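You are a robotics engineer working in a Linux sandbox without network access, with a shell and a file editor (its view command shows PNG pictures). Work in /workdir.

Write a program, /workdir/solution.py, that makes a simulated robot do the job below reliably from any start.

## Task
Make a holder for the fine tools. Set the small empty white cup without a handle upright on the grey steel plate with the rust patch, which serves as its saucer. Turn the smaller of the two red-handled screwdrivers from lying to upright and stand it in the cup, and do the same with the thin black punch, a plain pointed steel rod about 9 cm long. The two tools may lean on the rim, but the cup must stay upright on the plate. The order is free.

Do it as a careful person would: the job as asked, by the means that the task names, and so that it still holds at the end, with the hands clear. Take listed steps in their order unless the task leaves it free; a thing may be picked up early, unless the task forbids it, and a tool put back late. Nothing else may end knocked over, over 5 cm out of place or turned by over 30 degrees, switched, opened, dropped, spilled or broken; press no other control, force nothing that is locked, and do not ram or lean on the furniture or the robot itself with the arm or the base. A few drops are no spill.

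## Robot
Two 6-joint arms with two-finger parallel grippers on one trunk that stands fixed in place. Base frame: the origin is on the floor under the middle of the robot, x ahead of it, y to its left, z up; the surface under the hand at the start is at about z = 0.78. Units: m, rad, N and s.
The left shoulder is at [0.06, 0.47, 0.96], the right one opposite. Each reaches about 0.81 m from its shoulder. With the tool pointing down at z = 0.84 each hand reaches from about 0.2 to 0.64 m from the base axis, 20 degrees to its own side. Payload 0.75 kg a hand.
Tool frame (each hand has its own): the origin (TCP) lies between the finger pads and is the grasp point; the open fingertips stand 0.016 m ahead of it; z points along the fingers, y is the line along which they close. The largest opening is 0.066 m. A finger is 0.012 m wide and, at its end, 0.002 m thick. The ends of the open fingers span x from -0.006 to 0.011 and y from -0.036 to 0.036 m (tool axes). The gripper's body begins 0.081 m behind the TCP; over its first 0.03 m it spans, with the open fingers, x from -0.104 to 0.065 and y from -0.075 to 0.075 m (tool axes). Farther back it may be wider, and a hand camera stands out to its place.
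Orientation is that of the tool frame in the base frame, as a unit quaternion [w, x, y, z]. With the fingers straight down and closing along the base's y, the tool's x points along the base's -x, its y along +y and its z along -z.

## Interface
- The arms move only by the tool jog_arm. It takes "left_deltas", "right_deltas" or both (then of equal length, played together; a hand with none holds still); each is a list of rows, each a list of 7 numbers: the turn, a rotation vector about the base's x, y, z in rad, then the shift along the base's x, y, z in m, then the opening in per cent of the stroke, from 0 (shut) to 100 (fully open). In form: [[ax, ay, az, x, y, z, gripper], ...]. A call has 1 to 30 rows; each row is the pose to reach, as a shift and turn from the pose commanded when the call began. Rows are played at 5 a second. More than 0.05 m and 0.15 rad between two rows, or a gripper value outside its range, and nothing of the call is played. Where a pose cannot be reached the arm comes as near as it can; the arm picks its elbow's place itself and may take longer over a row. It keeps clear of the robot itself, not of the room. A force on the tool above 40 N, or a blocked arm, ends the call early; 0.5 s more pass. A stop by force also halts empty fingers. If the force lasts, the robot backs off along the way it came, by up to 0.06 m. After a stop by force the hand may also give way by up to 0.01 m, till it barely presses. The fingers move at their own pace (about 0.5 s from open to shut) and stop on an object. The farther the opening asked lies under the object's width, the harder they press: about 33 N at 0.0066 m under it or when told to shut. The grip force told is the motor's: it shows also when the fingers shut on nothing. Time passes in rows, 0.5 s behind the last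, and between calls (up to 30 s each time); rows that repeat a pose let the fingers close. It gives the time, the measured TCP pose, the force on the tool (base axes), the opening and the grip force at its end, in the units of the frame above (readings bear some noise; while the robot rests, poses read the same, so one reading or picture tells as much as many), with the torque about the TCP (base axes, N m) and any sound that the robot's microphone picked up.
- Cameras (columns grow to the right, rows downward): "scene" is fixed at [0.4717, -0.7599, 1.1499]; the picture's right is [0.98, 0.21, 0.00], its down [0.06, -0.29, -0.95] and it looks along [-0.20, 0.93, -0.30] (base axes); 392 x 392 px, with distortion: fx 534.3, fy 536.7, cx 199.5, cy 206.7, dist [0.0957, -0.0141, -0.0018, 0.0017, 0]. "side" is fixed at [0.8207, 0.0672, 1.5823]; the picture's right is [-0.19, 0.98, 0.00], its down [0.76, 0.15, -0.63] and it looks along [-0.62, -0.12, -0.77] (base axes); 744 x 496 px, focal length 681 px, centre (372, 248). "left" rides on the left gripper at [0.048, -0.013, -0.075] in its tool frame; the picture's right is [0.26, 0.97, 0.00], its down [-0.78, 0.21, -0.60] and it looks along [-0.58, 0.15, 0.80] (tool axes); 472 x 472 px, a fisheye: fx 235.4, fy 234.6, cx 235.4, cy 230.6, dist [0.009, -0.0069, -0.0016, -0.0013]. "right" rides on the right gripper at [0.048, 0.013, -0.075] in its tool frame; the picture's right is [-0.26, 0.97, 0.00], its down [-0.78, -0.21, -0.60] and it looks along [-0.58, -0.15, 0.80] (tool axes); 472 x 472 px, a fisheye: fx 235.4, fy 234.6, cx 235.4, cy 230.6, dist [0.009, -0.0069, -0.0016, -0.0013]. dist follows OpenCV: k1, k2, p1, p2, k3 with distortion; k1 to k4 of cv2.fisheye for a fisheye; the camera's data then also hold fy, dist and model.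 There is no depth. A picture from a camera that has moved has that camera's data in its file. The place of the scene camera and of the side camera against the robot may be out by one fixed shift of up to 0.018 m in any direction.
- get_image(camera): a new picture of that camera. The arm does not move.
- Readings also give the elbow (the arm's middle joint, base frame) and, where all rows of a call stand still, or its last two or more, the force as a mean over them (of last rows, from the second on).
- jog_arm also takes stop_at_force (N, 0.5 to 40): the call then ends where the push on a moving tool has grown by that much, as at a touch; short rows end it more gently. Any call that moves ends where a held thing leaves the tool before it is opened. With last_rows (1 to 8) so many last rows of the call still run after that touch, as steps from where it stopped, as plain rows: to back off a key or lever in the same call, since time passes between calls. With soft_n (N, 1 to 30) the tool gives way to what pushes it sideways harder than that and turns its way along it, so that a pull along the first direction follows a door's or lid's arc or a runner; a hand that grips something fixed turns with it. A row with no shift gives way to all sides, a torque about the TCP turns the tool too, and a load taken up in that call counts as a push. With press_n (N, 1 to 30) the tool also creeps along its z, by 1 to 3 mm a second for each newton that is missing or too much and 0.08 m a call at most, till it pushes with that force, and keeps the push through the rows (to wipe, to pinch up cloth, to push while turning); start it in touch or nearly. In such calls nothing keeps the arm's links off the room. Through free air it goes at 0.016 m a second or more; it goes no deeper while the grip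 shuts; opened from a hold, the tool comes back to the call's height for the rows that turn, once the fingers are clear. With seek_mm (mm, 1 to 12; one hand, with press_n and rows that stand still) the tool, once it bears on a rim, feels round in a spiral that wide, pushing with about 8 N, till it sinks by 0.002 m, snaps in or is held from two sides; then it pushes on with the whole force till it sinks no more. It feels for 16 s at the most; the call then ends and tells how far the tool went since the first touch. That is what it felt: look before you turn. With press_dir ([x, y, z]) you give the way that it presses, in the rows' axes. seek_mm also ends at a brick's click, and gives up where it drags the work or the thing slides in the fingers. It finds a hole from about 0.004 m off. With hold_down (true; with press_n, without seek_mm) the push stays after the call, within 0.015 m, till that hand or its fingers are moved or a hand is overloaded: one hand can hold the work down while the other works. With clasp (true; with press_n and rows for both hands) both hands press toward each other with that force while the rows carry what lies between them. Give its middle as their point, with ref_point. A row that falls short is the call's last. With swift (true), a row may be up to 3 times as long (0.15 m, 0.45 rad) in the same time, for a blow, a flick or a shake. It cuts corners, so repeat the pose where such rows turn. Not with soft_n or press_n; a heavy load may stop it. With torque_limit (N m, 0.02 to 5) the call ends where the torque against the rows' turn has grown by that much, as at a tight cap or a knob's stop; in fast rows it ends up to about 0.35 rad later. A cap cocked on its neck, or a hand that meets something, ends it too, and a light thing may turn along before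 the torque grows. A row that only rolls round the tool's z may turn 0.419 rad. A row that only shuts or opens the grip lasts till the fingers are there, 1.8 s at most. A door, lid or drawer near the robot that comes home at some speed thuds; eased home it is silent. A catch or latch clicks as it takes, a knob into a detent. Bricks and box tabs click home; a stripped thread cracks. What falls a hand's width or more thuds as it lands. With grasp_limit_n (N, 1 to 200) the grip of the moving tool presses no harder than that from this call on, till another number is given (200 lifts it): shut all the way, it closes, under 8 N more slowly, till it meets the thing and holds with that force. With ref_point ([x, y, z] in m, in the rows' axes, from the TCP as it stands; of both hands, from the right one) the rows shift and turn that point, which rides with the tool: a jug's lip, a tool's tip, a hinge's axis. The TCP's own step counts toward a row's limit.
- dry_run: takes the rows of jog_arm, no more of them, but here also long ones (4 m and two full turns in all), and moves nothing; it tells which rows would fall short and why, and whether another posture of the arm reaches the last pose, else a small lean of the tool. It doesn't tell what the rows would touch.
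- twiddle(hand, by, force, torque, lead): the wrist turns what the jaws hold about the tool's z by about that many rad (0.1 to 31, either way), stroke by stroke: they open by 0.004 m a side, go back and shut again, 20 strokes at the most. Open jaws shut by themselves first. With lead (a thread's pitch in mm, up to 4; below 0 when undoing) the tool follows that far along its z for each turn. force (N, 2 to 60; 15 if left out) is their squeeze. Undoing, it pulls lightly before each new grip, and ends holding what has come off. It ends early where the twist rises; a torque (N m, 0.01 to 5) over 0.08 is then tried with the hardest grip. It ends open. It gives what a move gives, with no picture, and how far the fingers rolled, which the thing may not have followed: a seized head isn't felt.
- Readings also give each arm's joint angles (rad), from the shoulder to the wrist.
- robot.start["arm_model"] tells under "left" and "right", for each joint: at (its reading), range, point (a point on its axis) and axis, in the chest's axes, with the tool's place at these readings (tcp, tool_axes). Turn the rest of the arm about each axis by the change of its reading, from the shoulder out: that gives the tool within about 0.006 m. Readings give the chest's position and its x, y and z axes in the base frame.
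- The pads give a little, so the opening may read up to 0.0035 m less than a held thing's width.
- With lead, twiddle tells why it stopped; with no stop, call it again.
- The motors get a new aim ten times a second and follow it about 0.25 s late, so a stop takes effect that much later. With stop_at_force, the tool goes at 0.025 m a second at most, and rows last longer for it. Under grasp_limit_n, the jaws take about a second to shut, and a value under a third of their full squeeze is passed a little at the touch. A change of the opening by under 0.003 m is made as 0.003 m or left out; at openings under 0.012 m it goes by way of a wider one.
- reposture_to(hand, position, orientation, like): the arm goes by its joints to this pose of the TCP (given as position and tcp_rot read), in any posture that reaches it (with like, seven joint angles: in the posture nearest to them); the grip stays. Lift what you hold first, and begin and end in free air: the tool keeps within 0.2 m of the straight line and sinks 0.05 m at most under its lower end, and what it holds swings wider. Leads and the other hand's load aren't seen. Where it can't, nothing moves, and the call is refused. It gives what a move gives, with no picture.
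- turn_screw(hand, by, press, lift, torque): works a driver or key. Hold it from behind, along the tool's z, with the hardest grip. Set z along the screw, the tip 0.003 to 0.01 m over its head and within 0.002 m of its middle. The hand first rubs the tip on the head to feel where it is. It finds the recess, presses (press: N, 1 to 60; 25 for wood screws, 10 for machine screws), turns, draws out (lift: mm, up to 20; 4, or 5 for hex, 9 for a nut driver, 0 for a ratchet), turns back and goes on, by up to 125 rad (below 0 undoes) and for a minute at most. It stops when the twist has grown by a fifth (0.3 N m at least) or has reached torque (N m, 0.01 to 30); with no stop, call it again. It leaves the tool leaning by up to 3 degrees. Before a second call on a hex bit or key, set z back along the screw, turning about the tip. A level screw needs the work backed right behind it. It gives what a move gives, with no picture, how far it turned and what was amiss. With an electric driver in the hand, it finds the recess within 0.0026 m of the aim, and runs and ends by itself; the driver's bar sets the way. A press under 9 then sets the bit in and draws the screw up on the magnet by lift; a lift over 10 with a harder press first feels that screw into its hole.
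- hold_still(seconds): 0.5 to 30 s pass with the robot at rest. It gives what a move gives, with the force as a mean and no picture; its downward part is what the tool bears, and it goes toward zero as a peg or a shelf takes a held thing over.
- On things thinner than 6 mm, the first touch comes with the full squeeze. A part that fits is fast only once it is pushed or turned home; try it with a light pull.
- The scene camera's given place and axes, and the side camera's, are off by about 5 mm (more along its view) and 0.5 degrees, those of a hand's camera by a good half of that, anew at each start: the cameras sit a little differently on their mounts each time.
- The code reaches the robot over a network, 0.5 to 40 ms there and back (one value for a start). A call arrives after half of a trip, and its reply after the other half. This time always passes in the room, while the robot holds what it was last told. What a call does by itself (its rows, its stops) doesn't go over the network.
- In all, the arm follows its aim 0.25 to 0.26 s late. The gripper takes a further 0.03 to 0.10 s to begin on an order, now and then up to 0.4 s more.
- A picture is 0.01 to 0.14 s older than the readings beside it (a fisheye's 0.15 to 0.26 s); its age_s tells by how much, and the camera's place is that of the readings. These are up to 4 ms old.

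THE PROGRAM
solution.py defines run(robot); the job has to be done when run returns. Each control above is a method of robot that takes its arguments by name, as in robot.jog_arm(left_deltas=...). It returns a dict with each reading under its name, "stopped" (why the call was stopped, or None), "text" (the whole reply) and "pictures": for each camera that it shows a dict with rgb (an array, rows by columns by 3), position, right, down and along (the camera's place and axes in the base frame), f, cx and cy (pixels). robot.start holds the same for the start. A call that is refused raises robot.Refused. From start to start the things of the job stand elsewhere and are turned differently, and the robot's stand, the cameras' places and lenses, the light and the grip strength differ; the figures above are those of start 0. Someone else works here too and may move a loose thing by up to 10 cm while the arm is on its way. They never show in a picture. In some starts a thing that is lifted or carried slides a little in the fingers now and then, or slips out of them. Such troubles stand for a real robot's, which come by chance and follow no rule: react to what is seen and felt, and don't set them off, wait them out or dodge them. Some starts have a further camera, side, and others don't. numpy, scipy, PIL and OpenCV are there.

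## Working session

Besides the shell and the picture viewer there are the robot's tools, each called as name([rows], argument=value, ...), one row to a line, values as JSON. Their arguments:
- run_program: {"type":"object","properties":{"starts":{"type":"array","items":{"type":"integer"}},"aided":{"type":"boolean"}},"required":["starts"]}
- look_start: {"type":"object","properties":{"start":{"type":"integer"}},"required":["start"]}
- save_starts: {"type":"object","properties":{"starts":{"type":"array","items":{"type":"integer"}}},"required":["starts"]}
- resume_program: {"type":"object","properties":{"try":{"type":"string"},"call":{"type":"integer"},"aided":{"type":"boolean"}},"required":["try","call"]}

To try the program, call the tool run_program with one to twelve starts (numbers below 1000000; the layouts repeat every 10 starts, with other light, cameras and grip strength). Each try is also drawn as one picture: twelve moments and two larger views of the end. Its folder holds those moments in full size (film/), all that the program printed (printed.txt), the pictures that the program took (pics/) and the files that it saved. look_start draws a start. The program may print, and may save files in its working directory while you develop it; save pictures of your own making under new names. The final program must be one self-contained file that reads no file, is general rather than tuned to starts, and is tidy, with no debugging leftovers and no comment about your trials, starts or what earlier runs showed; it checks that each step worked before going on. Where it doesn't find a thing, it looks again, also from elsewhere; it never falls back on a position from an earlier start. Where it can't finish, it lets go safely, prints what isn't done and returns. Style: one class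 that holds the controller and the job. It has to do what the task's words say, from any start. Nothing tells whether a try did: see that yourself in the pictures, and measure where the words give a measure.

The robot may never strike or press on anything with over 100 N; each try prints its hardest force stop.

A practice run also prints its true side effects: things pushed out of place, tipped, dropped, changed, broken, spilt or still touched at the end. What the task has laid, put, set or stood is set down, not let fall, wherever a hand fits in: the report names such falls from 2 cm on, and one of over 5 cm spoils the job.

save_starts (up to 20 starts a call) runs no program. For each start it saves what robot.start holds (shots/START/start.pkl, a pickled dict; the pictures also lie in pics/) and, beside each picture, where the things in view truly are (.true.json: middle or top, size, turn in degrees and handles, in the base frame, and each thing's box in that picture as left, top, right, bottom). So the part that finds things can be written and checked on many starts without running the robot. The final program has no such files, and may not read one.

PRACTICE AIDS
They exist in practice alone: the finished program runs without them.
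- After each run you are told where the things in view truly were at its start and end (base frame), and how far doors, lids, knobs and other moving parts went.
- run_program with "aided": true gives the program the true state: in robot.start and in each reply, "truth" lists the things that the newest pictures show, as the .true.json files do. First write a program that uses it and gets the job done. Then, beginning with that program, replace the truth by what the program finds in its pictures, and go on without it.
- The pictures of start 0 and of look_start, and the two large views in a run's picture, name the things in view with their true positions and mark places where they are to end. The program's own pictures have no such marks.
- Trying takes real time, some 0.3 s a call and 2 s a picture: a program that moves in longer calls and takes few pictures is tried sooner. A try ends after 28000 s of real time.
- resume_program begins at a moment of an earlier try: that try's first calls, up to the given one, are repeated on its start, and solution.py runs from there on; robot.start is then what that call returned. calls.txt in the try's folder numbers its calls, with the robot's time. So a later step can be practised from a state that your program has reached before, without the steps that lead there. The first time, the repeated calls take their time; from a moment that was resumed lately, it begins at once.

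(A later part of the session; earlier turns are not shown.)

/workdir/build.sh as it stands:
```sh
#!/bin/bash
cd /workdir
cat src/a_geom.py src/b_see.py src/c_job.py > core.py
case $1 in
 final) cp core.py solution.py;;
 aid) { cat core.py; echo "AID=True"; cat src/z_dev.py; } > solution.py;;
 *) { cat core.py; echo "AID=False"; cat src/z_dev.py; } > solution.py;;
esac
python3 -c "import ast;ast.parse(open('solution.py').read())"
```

run_program(starts=[30,31,34,36,39], aided=true)

```text
start 30: the program ran to its end; ended at 230 s after 105 calls; force stops 0; side effects: none; picture: runs/012_start30/film.png
truly, at the start (base frame, m): soap cup middle [0.462, -0.246, 0.815], turned 119.0 degrees; steel plate middle [0.465, -0.08, 0.784], turned -90.0 degrees; small screwdriver middle [0.389, 0.256, 0.786], turned -128.0 degrees; centre punch middle [0.355, -0.034, 0.783], turned 145.0 degrees; large screwdriver middle [0.394, 0.192, 0.792], turned -112.0 degrees; tailstock handwheel middle [0.376, 0.312, 0.883], turned to -0.0 degrees (shut 0.0, open 360.0); t-handle key middle [0.445, 0.134, 0.784], turned -35.0 degrees; wooden mallet middle [0.49, 0.096, 0.811], turned -90.0 degrees; black lever middle [0.455, 0.202, 0.787], turned -162.0 degrees; socket screw middle [0.439, 0.214, 0.783], turned 71.0 degrees; motor shaft middle [0.515, 0.214, 0.8], turned to -0.0 degrees (shut 0.0, open 360.0); emery stick middle [0.541, -0.355, 0.785], turned 85.0 degrees; sheet offcut middle [0.546, 0.055, 0.781], turned -90.0 degrees; feed handwheel middle [0.312, 0.33, 0.815], turned to 0.0 degrees (shut 0.0, open 360.0); spare motor middle [0.542, 0.251, 0.828], turned -118.0 degrees; spacer tube middle [0.576, 0.052, 0.787], turned -117.0 degrees
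truly, at the end (base frame, m): soap cup middle [0.467, -0.079, 0.823], turned 133.0 degrees; steel plate middle [0.465, -0.08, 0.784], turned -90.0 degrees; small screwdriver middle [0.467, -0.087, 0.834], turned -108.0 degrees; centre punch middle [0.467, -0.067, 0.834], turned 67.0 degrees; live centre middle [0.376, 0.406, 0.885], turned to 0.0 degrees (shut 0.0, open 360.0); half-turned bar middle [0.376, 0.476, 0.885], turned 86.0 degrees; tailstock handwheel middle [0.376, 0.312, 0.883], turned to -0.0 degrees (shut 0.0, open 360.0); cross slide middle [0.322, 0.443, 0.849], slid to -0.0 (shut -0.022, open 0.009); first chuck jaw middle [0.384, 0.53, 0.898], slid to 0.0 (shut 0.0, open 0.004); second chuck jaw middle [0.361, 0.53, 0.885], slid to 0.0 (shut 0.0, open 0.004); swarf tangle middle [0.33, 0.398, 0.829], turned -90.0 degrees; cross slide handwheel middle [0.234, 0.453, 0.827], turned to -0.0 degrees (shut 0.0, open 360.0); lathe chuck middle [0.376, 0.545, 0.885], turned to 0.0 degrees (shut 0.0, open 360.0); lathe carriage middle [0.316, 0.453, 0.825], slid to 0.0 (shut -0.066, open 0.018); chuck ring middle [0.376, 0.555, 0.885], turned to 2.0 degrees (shut 0.0, open 170.0); third chuck jaw middle [0.384, 0.53, 0.872], slid to 0.0 (shut 0.0, open 0.004)
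truly, parts that move: tailstock handwheel turns from 0 (shut) to 360 (open) degrees: -0 at the start, -0 to -0 on the way, -0 at the end; motor shaft turns from 0 (shut) to 360 (open) degrees: -0 at the start, -0 to -0 on the way, -0 at the end; feed handwheel turns from 0 (shut) to 360 (open) degrees: 0 at the start, 0 to 0 on the way, 0 at the end; live centre turns from 0 (shut) to 360 (open) degrees: 0 at the start, 0 to 0 on the way, 0 at the end; cross slide slides from -22 (shut) to 9 (open) mm: -0 at the start, -0 to -0 on the way, -0 at the end; first chuck jaw slides from 0 (shut) to 4 (open) mm: 0 at the start, 0 to 0 on the way, 0 at the end; lathe carriage slides from -66 (shut) to 18 (open) mm: 0 at the start, 0 to 0 on the way, 0 at the end; second chuck jaw slides from 0 (shut) to 4 (open) mm: 0 at the start, 0 to 0 on the way, 0 at the end
Done: the cup is on the plate and both tools stand in it.

start 31: the program ran to its end; ended at 264 s after 123 calls; force stops 0; side effects: none; picture: runs/012_start31/film.png
truly, at the start (base frame, m): soap cup middle [0.42, -0.247, 0.815], turned 174.0 degrees; steel plate middle [0.435, -0.133, 0.784], turned 169.0 degrees; small screwdriver middle [0.389, 0.256, 0.786], turned -128.0 degrees; centre punch middle [0.283, -0.109, 0.783], turned 140.0 degrees; drill lever middle [0.686, -0.395, 1.043], turned to -0.0 degrees (shut 0.0, open 72.0); drill switch middle [0.689, -0.35, 0.972], turned to 0.0 degrees (shut 0.0, open 24.0); emery stick middle [0.541, -0.355, 0.785], turned 85.0 degrees; drill quill middle [0.72, -0.35, 0.948], slid to -0.0 (shut 0.0, open 0.036); hand file middle [0.588, -0.364, 0.791], turned 94.0 degrees; drill chuck middle [0.72, -0.35, 0.897], turned to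 0.0 degrees (shut 0.0, open 360.0); table clamp screw middle [0.657, -0.35, 0.816], turned to 0.0 degrees (shut 0.0, open 360.0); large screwdriver middle [0.394, 0.193, 0.792], turned -112.0 degrees; tailstock handwheel middle [0.376, 0.312, 0.883], turned to -0.0 degrees (shut 0.0, open 360.0); table clamp pad middle [0.693, -0.35, 0.816], slid to 0.0 (shut -0.004, open 0.009); aluminium blank middle [0.645, -0.475, 0.786], turned -76.0 degrees; t-handle key middle [0.445, 0.135, 0.784], turned -35.0 degrees
truly, at the end (base frame, m): soap cup middle [0.437, -0.131, 0.823], turned -175.0 degrees; steel plate middle [0.435, -0.133, 0.784], turned 168.0 degrees; small screwdriver middle [0.436, -0.133, 0.831], turned -4.0 degrees; centre punch middle [0.435, -0.12, 0.833], turned 118.0 degrees; live centre middle [0.376, 0.406, 0.885], turned to 0.0 degrees (shut 0.0, open 360.0); half-turned bar middle [0.376, 0.477, 0.885], turned 86.0 degrees; tailstock handwheel middle [0.376, 0.312, 0.883], turned to -0.0 degrees (shut 0.0, open 360.0); cross slide middle [0.322, 0.443, 0.849], slid to -0.0 (shut -0.022, open 0.009); first chuck jaw middle [0.384, 0.53, 0.898], slid to 0.0 (shut 0.0, open 0.004); second chuck jaw middle [0.36, 0.53, 0.885], slid to 0.0 (shut 0.0, open 0.004); lathe chuck middle [0.376, 0.545, 0.885], turned to 0.0 degrees (shut 0.0, open 360.0); cross slide handwheel middle [0.234, 0.453, 0.827], turned to -0.0 degrees (shut 0.0, open 360.0); chuck ring middle [0.376, 0.555, 0.885], turned to 2.0 degrees (shut 0.0, open 170.0); lathe carriage middle [0.316, 0.453, 0.825], slid to 0.0 (shut -0.066, open 0.018); third chuck jaw middle [0.384, 0.53, 0.872], slid to 0.0 (shut 0.0, open 0.004); feed handwheel middle [0.312, 0.33, 0.815], turned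 to 0.0 degrees (shut 0.0, open 360.0)
truly, parts that move: drill lever turns from 0 (shut) to 72 (open) degrees: -0 at the start, -0 to -0 on the way, -0 at the end; drill switch turns from 0 (shut) to 24 (open) degrees: 0 at the start, 0 to 0 on the way, 0 at the end; drill quill slides from 0 (shut) to 36 (open) mm: -0 at the start, -0 to -0 on the way, -0 at the end; drill chuck turns from 0 (shut) to 360 (open) degrees: 0 at the start, 0 to 0 on the way, 0 at the end; table clamp screw turns from 0 (shut) to 360 (open) degrees: 0 at the start, 0 to 0 on the way, 0 at the end; tailstock handwheel turns from 0 (shut) to 360 (open) degrees: -0 at the start, -0 to -0 on the way, -0 at the end; table clamp pad slides from -4 (shut) to 9 (open) mm: 0 at the start, 0 to 0 on the way, 0 at the end; feed handwheel turns from 0 (shut) to 360 (open) degrees: 0 at the start, 0 to 0 on the way, 0 at the end
stand_tool: the right hand can't stand the punch as it holds it
Done: the cup is on the plate and both tools stand in it.

start 34: the program ran to its end; ended at 321 s after 141 calls; force stops 0; side effects: none; picture: runs/012_start34/film.png
truly, at the start (base frame, m): soap cup middle [0.468, -0.328, 0.815], turned -177.0 degrees; steel plate middle [0.505, -0.169, 0.784], turned -101.0 degrees; small screwdriver middle [0.439, 0.206, 0.786], turned -128.0 degrees; centre punch middle [0.346, -0.046, 0.783], turned -18.0 degrees; tailstock handwheel middle [0.426, 0.262, 0.883], turned to -0.0 degrees (shut 0.0, open 360.0); large screwdriver middle [0.444, 0.142, 0.792], turned -112.0 degrees; feed handwheel middle [0.362, 0.28, 0.815], turned to 0.0 degrees (shut 0.0, open 360.0); tailstock quill middle [0.426, 0.332, 0.885], slid to 0.0 (shut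 -0.008, open 0.014); black lever middle [0.505, 0.152, 0.787], turned -162.0 degrees; t-handle key middle [0.495, 0.084, 0.784], turned -35.0 degrees; wooden mallet middle [0.54, 0.046, 0.811], turned -90.0 degrees; swarf tangle middle [0.38, 0.348, 0.829], turned -90.0 degrees; motor shaft middle [0.565, 0.164, 0.8], turned to -0.0 degrees (shut 0.0, open 360.0); cross slide middle [0.372, 0.393, 0.849], slid to -0.0 (shut -0.022, open 0.009); spare motor middle [0.592, 0.201, 0.828], turned -118.0 degrees; cross slide handwheel middle [0.284, 0.403, 0.827], turned to -0.0 degrees (shut 0.0, open 360.0)
truly, at the end (base frame, m): soap cup middle [0.503, -0.157, 0.823], turned -161.0 degrees; steel plate middle [0.505, -0.169, 0.784], turned -101.0 degrees; small screwdriver middle [0.497, -0.156, 0.831], turned 82.0 degrees; centre punch middle [0.508, -0.147, 0.834], turned 80.0 degrees; half-turned bar middle [0.426, 0.426, 0.885], turned 86.0 degrees; cross slide middle [0.372, 0.393, 0.849], slid to -0.0 (shut -0.022, open 0.009); first chuck jaw middle [0.434, 0.48, 0.898], slid to 0.0 (shut 0.0, open 0.004); cross slide handwheel middle [0.284, 0.403, 0.827], turned to -0.0 degrees (shut 0.0, open 360.0); tailstock quill middle [0.426, 0.332, 0.885], slid to 0.0 (shut -0.008, open 0.014); lathe chuck middle [0.426, 0.495, 0.885], turned to 0.0 degrees (shut 0.0, open 360.0); lathe carriage middle [0.366, 0.403, 0.825], slid to 0.0 (shut -0.066, open 0.018); tailstock handwheel middle [0.426, 0.262, 0.883], turned to -0.0 degrees (shut 0.0, open 360.0); paper strip middle [0.34, 0.414, 0.788], its own corners [[0.333, 0.528, 0.788], [0.333, 0.301, 0.788], [0.346, 0.301, 0.788], [0.346, 0.528, 0.788]], 100% lying open; feed handwheel middle [0.362, 0.28, 0.815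], turned to 0.0 degrees (shut 0.0, open 360.0); switch cord middle [0.315, 0.445, 0.704]; barrel plug middle [0.535, 0.357, 0.785], turned -46.0 degrees
truly, parts that move: tailstock handwheel turns from 0 (shut) to 360 (open) degrees: -0 at the start, -0 to -0 on the way, -0 at the end; feed handwheel turns from 0 (shut) to 360 (open) degrees: 0 at the start, 0 to 0 on the way, 0 at the end; tailstock quill slides from -8 (shut) to 14 (open) mm: 0 at the start, 0 to 0 on the way, 0 at the end; motor shaft turns from 0 (shut) to 360 (open) degrees: -0 at the start, -0 to -0 on the way, -0 at the end; cross slide slides from -22 (shut) to 9 (open) mm: -0 at the start, -0 to -0 on the way, -0 at the end; cross slide handwheel turns from 0 (shut) to 360 (open) degrees: -0 at the start, -0 to -0 on the way, -0 at the end; first chuck jaw slides from 0 (shut) to 4 (open) mm: 0 at the start, 0 to 0 on the way, 0 at the end; second chuck jaw slides from 0 (shut) to 4 (open) mm: 0 at the start, 0 to 0 on the way, 0 at the end
stand_tool: the left hand can't stand the screwdriver as it holds it
Done: the cup is on the plate and both tools stand in it.

start 36: the program ran to its end; ended at 353 s after 149 calls; force stops 0; side effects: none; picture: runs/012_start36/film.png
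truly, at the start (base frame, m): soap cup middle [0.338, -0.336, 0.815], turned 101.0 degrees; steel plate middle [0.355, -0.186, 0.784], turned -130.0 degrees; small screwdriver middle [0.389, 0.206, 0.786], turned -128.0 degrees; centre punch middle [0.293, 0.114, 0.783], turned 115.0 degrees; large screwdriver middle [0.394, 0.142, 0.792], turned -112.0 degrees; tailstock handwheel middle [0.376, 0.262, 0.883], turned to -0.0 degrees (shut 0.0, open 360.0); t-handle key middle [0.445, 0.084, 0.784], turned -35.0 degrees; black lever middle [0.455, 0.152, 0.787], turned -162.0 degrees; wooden mallet middle [0.49, 0.046, 0.811], turned -90.0 degrees; feed handwheel middle [0.312, 0.28, 0.815], turned to 0.0 degrees (shut 0.0, open 360.0); emery stick middle [0.541, -0.405, 0.785], turned 85.0 degrees; drill lever middle [0.685, -0.445, 1.043], turned to -0.0 degrees (shut 0.0, open 72.0); motor shaft middle [0.515, 0.164, 0.8], turned to -0.0 degrees (shut 0.0, open 360.0); drill switch middle [0.689, -0.4, 0.972], turned to 0.0 degrees (shut 0.0, open 24.0); sheet offcut middle [0.546, 0.005, 0.781], turned -90.0 degrees; tailstock quill middle [0.376, 0.332, 0.885], slid to 0.0 (shut -0.008, open 0.014)
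truly, at the end (base frame, m): soap cup middle [0.355, -0.186, 0.823], turned 119.0 degrees; steel plate middle [0.355, -0.186, 0.784], turned -130.0 degrees; small screwdriver middle [0.354, -0.191, 0.831], turned 165.0 degrees; centre punch middle [0.356, -0.181, 0.835], turned 66.0 degrees; half-turned bar middle [0.376, 0.426, 0.885], turned 86.0 degrees; live centre middle [0.376, 0.356, 0.885], turned to 0.0 degrees (shut 0.0, open 360.0); tailstock quill middle [0.376, 0.332, 0.885], slid to 0.0 (shut -0.008, open 0.014); cross slide middle [0.322, 0.393, 0.849], slid to -0.0 (shut -0.022, open 0.009); lathe chuck middle [0.376, 0.495, 0.885], turned to 0.0 degrees (shut 0.0, open 360.0); cross slide handwheel middle [0.234, 0.403, 0.827], turned to -0.0 degrees (shut 0.0, open 360.0); tailstock handwheel middle [0.376, 0.262, 0.883], turned to -0.0 degrees (shut 0.0, open 360.0); lathe carriage middle [0.316, 0.403, 0.825], slid to 0.0 (shut -0.066, open 0.018); swarf ball middle [0.356, 0.35, 0.837], turned -90.0 degrees; paper strip middle [0.29, 0.414, 0.788], its own corners [[0.283, 0.528, 0.788], [0.283, 0.301, 0.788], [0.296, 0.301, 0.788], [0.296, 0.528, 0.788]], 100% lying open; feed handwheel middle [0.312, 0.28, 0.815], turned to 0.0 degrees (shut 0.0, open 360.0); barrel plug middle [0.485, 0.357, 0.785], turned -46.0 degrees
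truly, parts that move: tailstock handwheel turns from 0 (shut) to 360 (open) degrees: -0 at the start, -0 to -0 on the way, -0 at the end; feed handwheel turns from 0 (shut) to 360 (open) degrees: 0 at the start, 0 to 0 on the way, 0 at the end; drill lever turns from 0 (shut) to 72 (open) degrees: -0 at the start, -0 to -0 on the way, -0 at the end; motor shaft turns from 0 (shut) to 360 (open) degrees: -0 at the start, -0 to -0 on the way, -0 at the end; drill switch turns from 0 (shut) to 24 (open) degrees: 0 at the start, 0 to 0 on the way, 0 at the end; tailstock quill slides from -8 (shut) to 14 (open) mm: 0 at the start, 0 to 0 on the way, 0 at the end; live centre turns from 0 (shut) to 360 (open) degrees: 0 at the start, 0 to 0 on the way, 0 at the end; cross slide slides from -22 (shut) to 9 (open) mm: -0 at the start, -0 to -0 on the way, -0 at the end
stand_tool: the left hand can't stand the punch as it holds it
stand_tool: the left hand can't stand the screwdriver as it holds it
Done: the cup is on the plate and both tools stand in it.

start 39: the program ran to its end; ended at 240 s after 108 calls; force stops 0; side effects: none; picture: runs/012_start39/film.png
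truly, at the start (base frame, m): soap cup middle [0.446, -0.241, 0.815], turned -148.0 degrees; steel plate middle [0.457, -0.097, 0.784], turned 0.0 degrees; small screwdriver middle [0.389, 0.256, 0.786], turned -128.0 degrees; centre punch middle [0.3, -0.027, 0.783], turned -93.0 degrees; large screwdriver middle [0.394, 0.192, 0.792], turned -112.0 degrees; tailstock handwheel middle [0.376, 0.312, 0.883], turned to -0.0 degrees (shut 0.0, open 360.0); t-handle key middle [0.445, 0.134, 0.784], turned -35.0 degrees; wooden mallet middle [0.49, 0.096, 0.811], turned -90.0 degrees; black lever middle [0.455, 0.202, 0.787], turned -162.0 degrees; motor shaft middle [0.515, 0.214, 0.8], turned to -0.0 degrees (shut 0.0, open 360.0); feed handwheel middle [0.312, 0.33, 0.815], turned to 0.0 degrees (shut 0.0, open 360.0); sheet offcut middle [0.546, 0.055, 0.781], turned -90.0 degrees; spare motor middle [0.542, 0.251, 0.828], turned -118.0 degrees; live centre middle [0.376, 0.406, 0.885], turned to 0.0 degrees (shut 0.0, open 360.0); spacer tube middle [0.576, 0.052, 0.787], turned -117.0 degrees; swarf tangle middle [0.33, 0.398, 0.829], turned -90.0 degrees
truly, at the end (base frame, m): soap cup middle [0.461, -0.097, 0.823], turned -134.0 degrees; steel plate middle [0.457, -0.097, 0.784], turned 0.0 degrees; small screwdriver middle [0.457, -0.095, 0.831], turned 63.0 degrees; centre punch middle [0.469, -0.101, 0.833], turned -27.0 degrees; live centre middle [0.376, 0.406, 0.885], turned to 0.0 degrees (shut 0.0, open 360.0); half-turned bar middle [0.376, 0.476, 0.885], turned 86.0 degrees; cross slide middle [0.322, 0.443, 0.849], slid to -0.0 (shut -0.022, open 0.009); tailstock handwheel middle [0.376, 0.312, 0.883], turned to -0.0 degrees (shut 0.0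, open 360.0); first chuck jaw middle [0.384, 0.53, 0.898], slid to 0.0 (shut 0.0, open 0.004); second chuck jaw middle [0.361, 0.53, 0.885], slid to 0.0 (shut 0.0, open 0.004); lathe chuck middle [0.376, 0.545, 0.885], turned to 0.0 degrees (shut 0.0, open 360.0); swarf tangle middle [0.33, 0.398, 0.829], turned -90.0 degrees; cross slide handwheel middle [0.234, 0.453, 0.827], turned to -0.0 degrees (shut 0.0, open 360.0); chuck ring middle [0.376, 0.555, 0.885], turned to 2.0 degrees (shut 0.0, open 170.0); lathe carriage middle [0.316, 0.453, 0.825], slid to 0.0 (shut -0.066, open 0.018); feed handwheel middle [0.312, 0.33, 0.815], turned to 0.0 degrees (shut 0.0, open 360.0)
truly, parts that move: tailstock handwheel turns from 0 (shut) to 360 (open) degrees: -0 at the start, -0 to -0 on the way, -0 at the end; motor shaft turns from 0 (shut) to 360 (open) degrees: -0 at the start, -0 to -0 on the way, -0 at the end; feed handwheel turns from 0 (shut) to 360 (open) degrees: 0 at the start, 0 to 0 on the way, 0 at the end; live centre turns from 0 (shut) to 360 (open) degrees: 0 at the start, 0 to 0 on the way, 0 at the end; cross slide slides from -22 (shut) to 9 (open) mm: -0 at the start, -0 to -0 on the way, -0 at the end; first chuck jaw slides from 0 (shut) to 4 (open) mm: 0 at the start, 0 to 0 on the way, 0 at the end; lathe carriage slides from -66 (shut) to 18 (open) mm: 0 at the start, 0 to 0 on the way, 0 at the end; second chuck jaw slides from 0 (shut) to 4 (open) mm: 0 at the start, 0 to 0 on the way, 0 at the end
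Done: the cup is on the plate and both tools stand in it.
```

```bash
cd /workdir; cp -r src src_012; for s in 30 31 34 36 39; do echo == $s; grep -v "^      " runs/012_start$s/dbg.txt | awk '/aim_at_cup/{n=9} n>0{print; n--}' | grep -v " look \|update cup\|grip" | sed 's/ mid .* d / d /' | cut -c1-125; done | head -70
```

```text
== 30
58 aim_at_cup ('right', 'punch') 1.4053 foot [-0.0043 -0.0037  0.0186]
59 move right [ 0.462 -0.073  0.926] err [1.  0.8 0.6] [-0.1 -0.1 -0.1] F [0.8, 1.0, 4.7] t 124.4
60 update_held punch 0.0018 d [-1.2 -9.5 -2.8]
61 move right [ 0.462 -0.073  0.876] err [-0.8  0.7  0.4] [ 0.1 -0.2  0. ] F [3.2, 1.2, 5.1] t 128.3
62 update_held punch 0.0013 d [ -0.6 -10.   -2.6]
90 aim_at_cup ('left', 'screwdriver') 7.8213 foot [0.011  0.0091 0.0297]
91 move left [ 0.474 -0.069  0.929] err [ 1.4 -1.  -0.4] [ 0.  -0.2 -0.3] F [3.2, -1.0, 4.0] t 197.6
92 update_held screwdriver 0.0023 d [-2.  -9.   6.8]
93 move left [ 0.474 -0.069  0.879] err [-1.9 -0.4 -0. ] [-0.   0.4 -0.1] F [0.1, 0.6, 4.6] t 201.5
94 update_held screwdriver 0.0 d [-0.3 -9.5  6.4]
== 31
73 aim_at_cup ('right', 'punch') 0.9697 foot [ 0.0039 -0.002   0.019 ]
74 move right [ 0.439 -0.129  0.928] err [ 0.1  0.  -0.1] [-0.2 -0.1  0.1] F [2.5, 1.1, 4.9] t 149.4
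75 update_held punch 0.0027 d [ 4.6 -3.9 -0. ]
76 move right [ 0.439 -0.129  0.878] err [ 0.4 -0.4 -0.7] [-0.3  0.1 -0.3] F [0.8, 0.9, 4.4] t 153.5
77 update_held punch 0.0005 d [ 4.4 -4.3  1.1]
108 aim_at_cup ('left', 'screwdriver') 6.7919 foot [-0.0088 -0.0049  0.0342]
109 move left [ 0.423 -0.128  0.93 ] err [-0.6 -0.8  0.9] [-0.2 -0.1 -0.1] F [1.6, -1.1, 5.1] t 227.3
110 update_held screwdriver 0.002 d [ 2.9 -2.2  1.8]
111 move left [ 0.423 -0.128  0.88 ] err [-0.8  0.1 -1.1] [ 0.1 -0.  -0.1] F [0.0, 2.7, 4.5] t 231.6
112 update_held screwdriver inf d [ 2.1 -2.3  1.9]
== 34
65 aim_at_cup ('right', 'punch') 1.3026 foot [ 0.0008 -0.0028  0.017 ]
66 move right [ 0.505 -0.164  0.93 ] err [ 0.1 -0.8  1.7] [ 0.4  0.3 -0.1] F [3.1, 0.7, 5.3] t 137.8
67 update_held punch 0.0034 d [-0.6 -1.6  7.1]
68 move right [ 0.505 -0.164  0.88 ] err [1.9 0.8 0.5] [ 0.1 -0.4 -0.2] F [-10.1, -3.1, 6.0] t 141.8
69 update_held punch 0.0001 d [-1.1 -1.9  7.3]
123 aim_at_cup ('right', 'screwdriver') 4.3982 foot [-0.0084 -0.0096  0.0319]
124 move right [ 0.495 -0.171  0.93 ] err [-0.7  1.4  1.1] [-0.1 -0.5  0.5] F [3.5, 0.3, 5.2] t 272.6
125 update_held screwdriver 0.0 d [-1.4 -3.9 -0. ]
126 move right [ 0.495 -0.171  0.88 ] err [-1.6  0.6 -0.4] [-0.3  0.1 -0.2] F [-1.3, 0.6, 4.1] t 276.9
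127 update_held screwdriver 0.0 d [-2.3 -3.9 -0.5]
== 36
77 aim_at_cup ('right', 'punch') 1.0053 foot [-0.0028  0.0039  0.0216]
78 move right [ 0.359 -0.187  0.929] err [ 0.1  0.8 -0.2] [ 0.3 -0.1 -0. ] F [0.7, -1.4, 4.3] t 175.7
79 update_held punch 0.0015 d [-0.3 -4.4 -1.3]
80 move right [ 0.359 -0.187  0.879] err [0.1 1.4 1.1] [ 0.4 -0.3 -0.1] F [-8.1, -3.1, 6.3] t 179.4
81 update_held punch 0.0019 d [-1.2 -5.1 -1.6]
134 aim_at_cup ('right', 'screwdriver') 7.7428 foot [ 0.0055 -0.0068  0.0293]
135 move right [ 0.362 -0.205  0.928] err [1.7 0.5 0.7] [-0.1 -0.3 -0.1] F [0.9, -0.2, 5.3] t 314.1
136 update_held screwdriver 0.0018 d [-1.5 -4.2  0. ]
137 move right [ 0.362 -0.205  0.878] err [2.8 0.1 1.3] [ 0.4 -0.2 -0.4] F [-9.2, -2.3, 7.0] t 318.5
138 update_held screwdriver 0.0058 d [-1.7 -1.2  0.3]
== 39
58 aim_at_cup ('left', 'punch') 5.5138 foot [-0.006  -0.0004  0.0218]
59 move left [ 0.448 -0.094  0.927] err [-1.2  0.3 -0.2] [-0.5  0.   0.3] F [0.9, -3.7, 4.4] t 129.2
60 update_held punch 0.0012 d [1.7 3.  3.8]
61 move left [ 0.448 -0.094  0.877] err [-0.3 -1.3  1.1] [-0.3 -0.3 -0.2] F [-7.0, 16.1, 7.2] t 133.1
62 update_held punch 0.0024 d [0.7 3.1 3.7]
93 aim_at_cup ('left', 'screwdriver') 5.5367 foot [-0.0105 -0.0077  0.031 ]
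94 move left [ 0.443 -0.089  0.929] err [ 0.8 -0.8  0.8] [-0.2  0.6 -0.2] F [-5.4, 2.8, 3.3] t 205.2
95 update_held screwdriver 0.0 d [0.9 5.1 3.3]
96 move left [ 0.443 -0.089  0.879] err [ 1.3  1.  -0.2] [ 0.1 -0.2  0.2] F [-3.4, 2.7, 6.1] t 209.3
97 update_held screwdriver 0.0002 d [1.8 5.  3.3]
```

```bash
cd /workdir; ./build.sh dev
```

```text
(no output)
```

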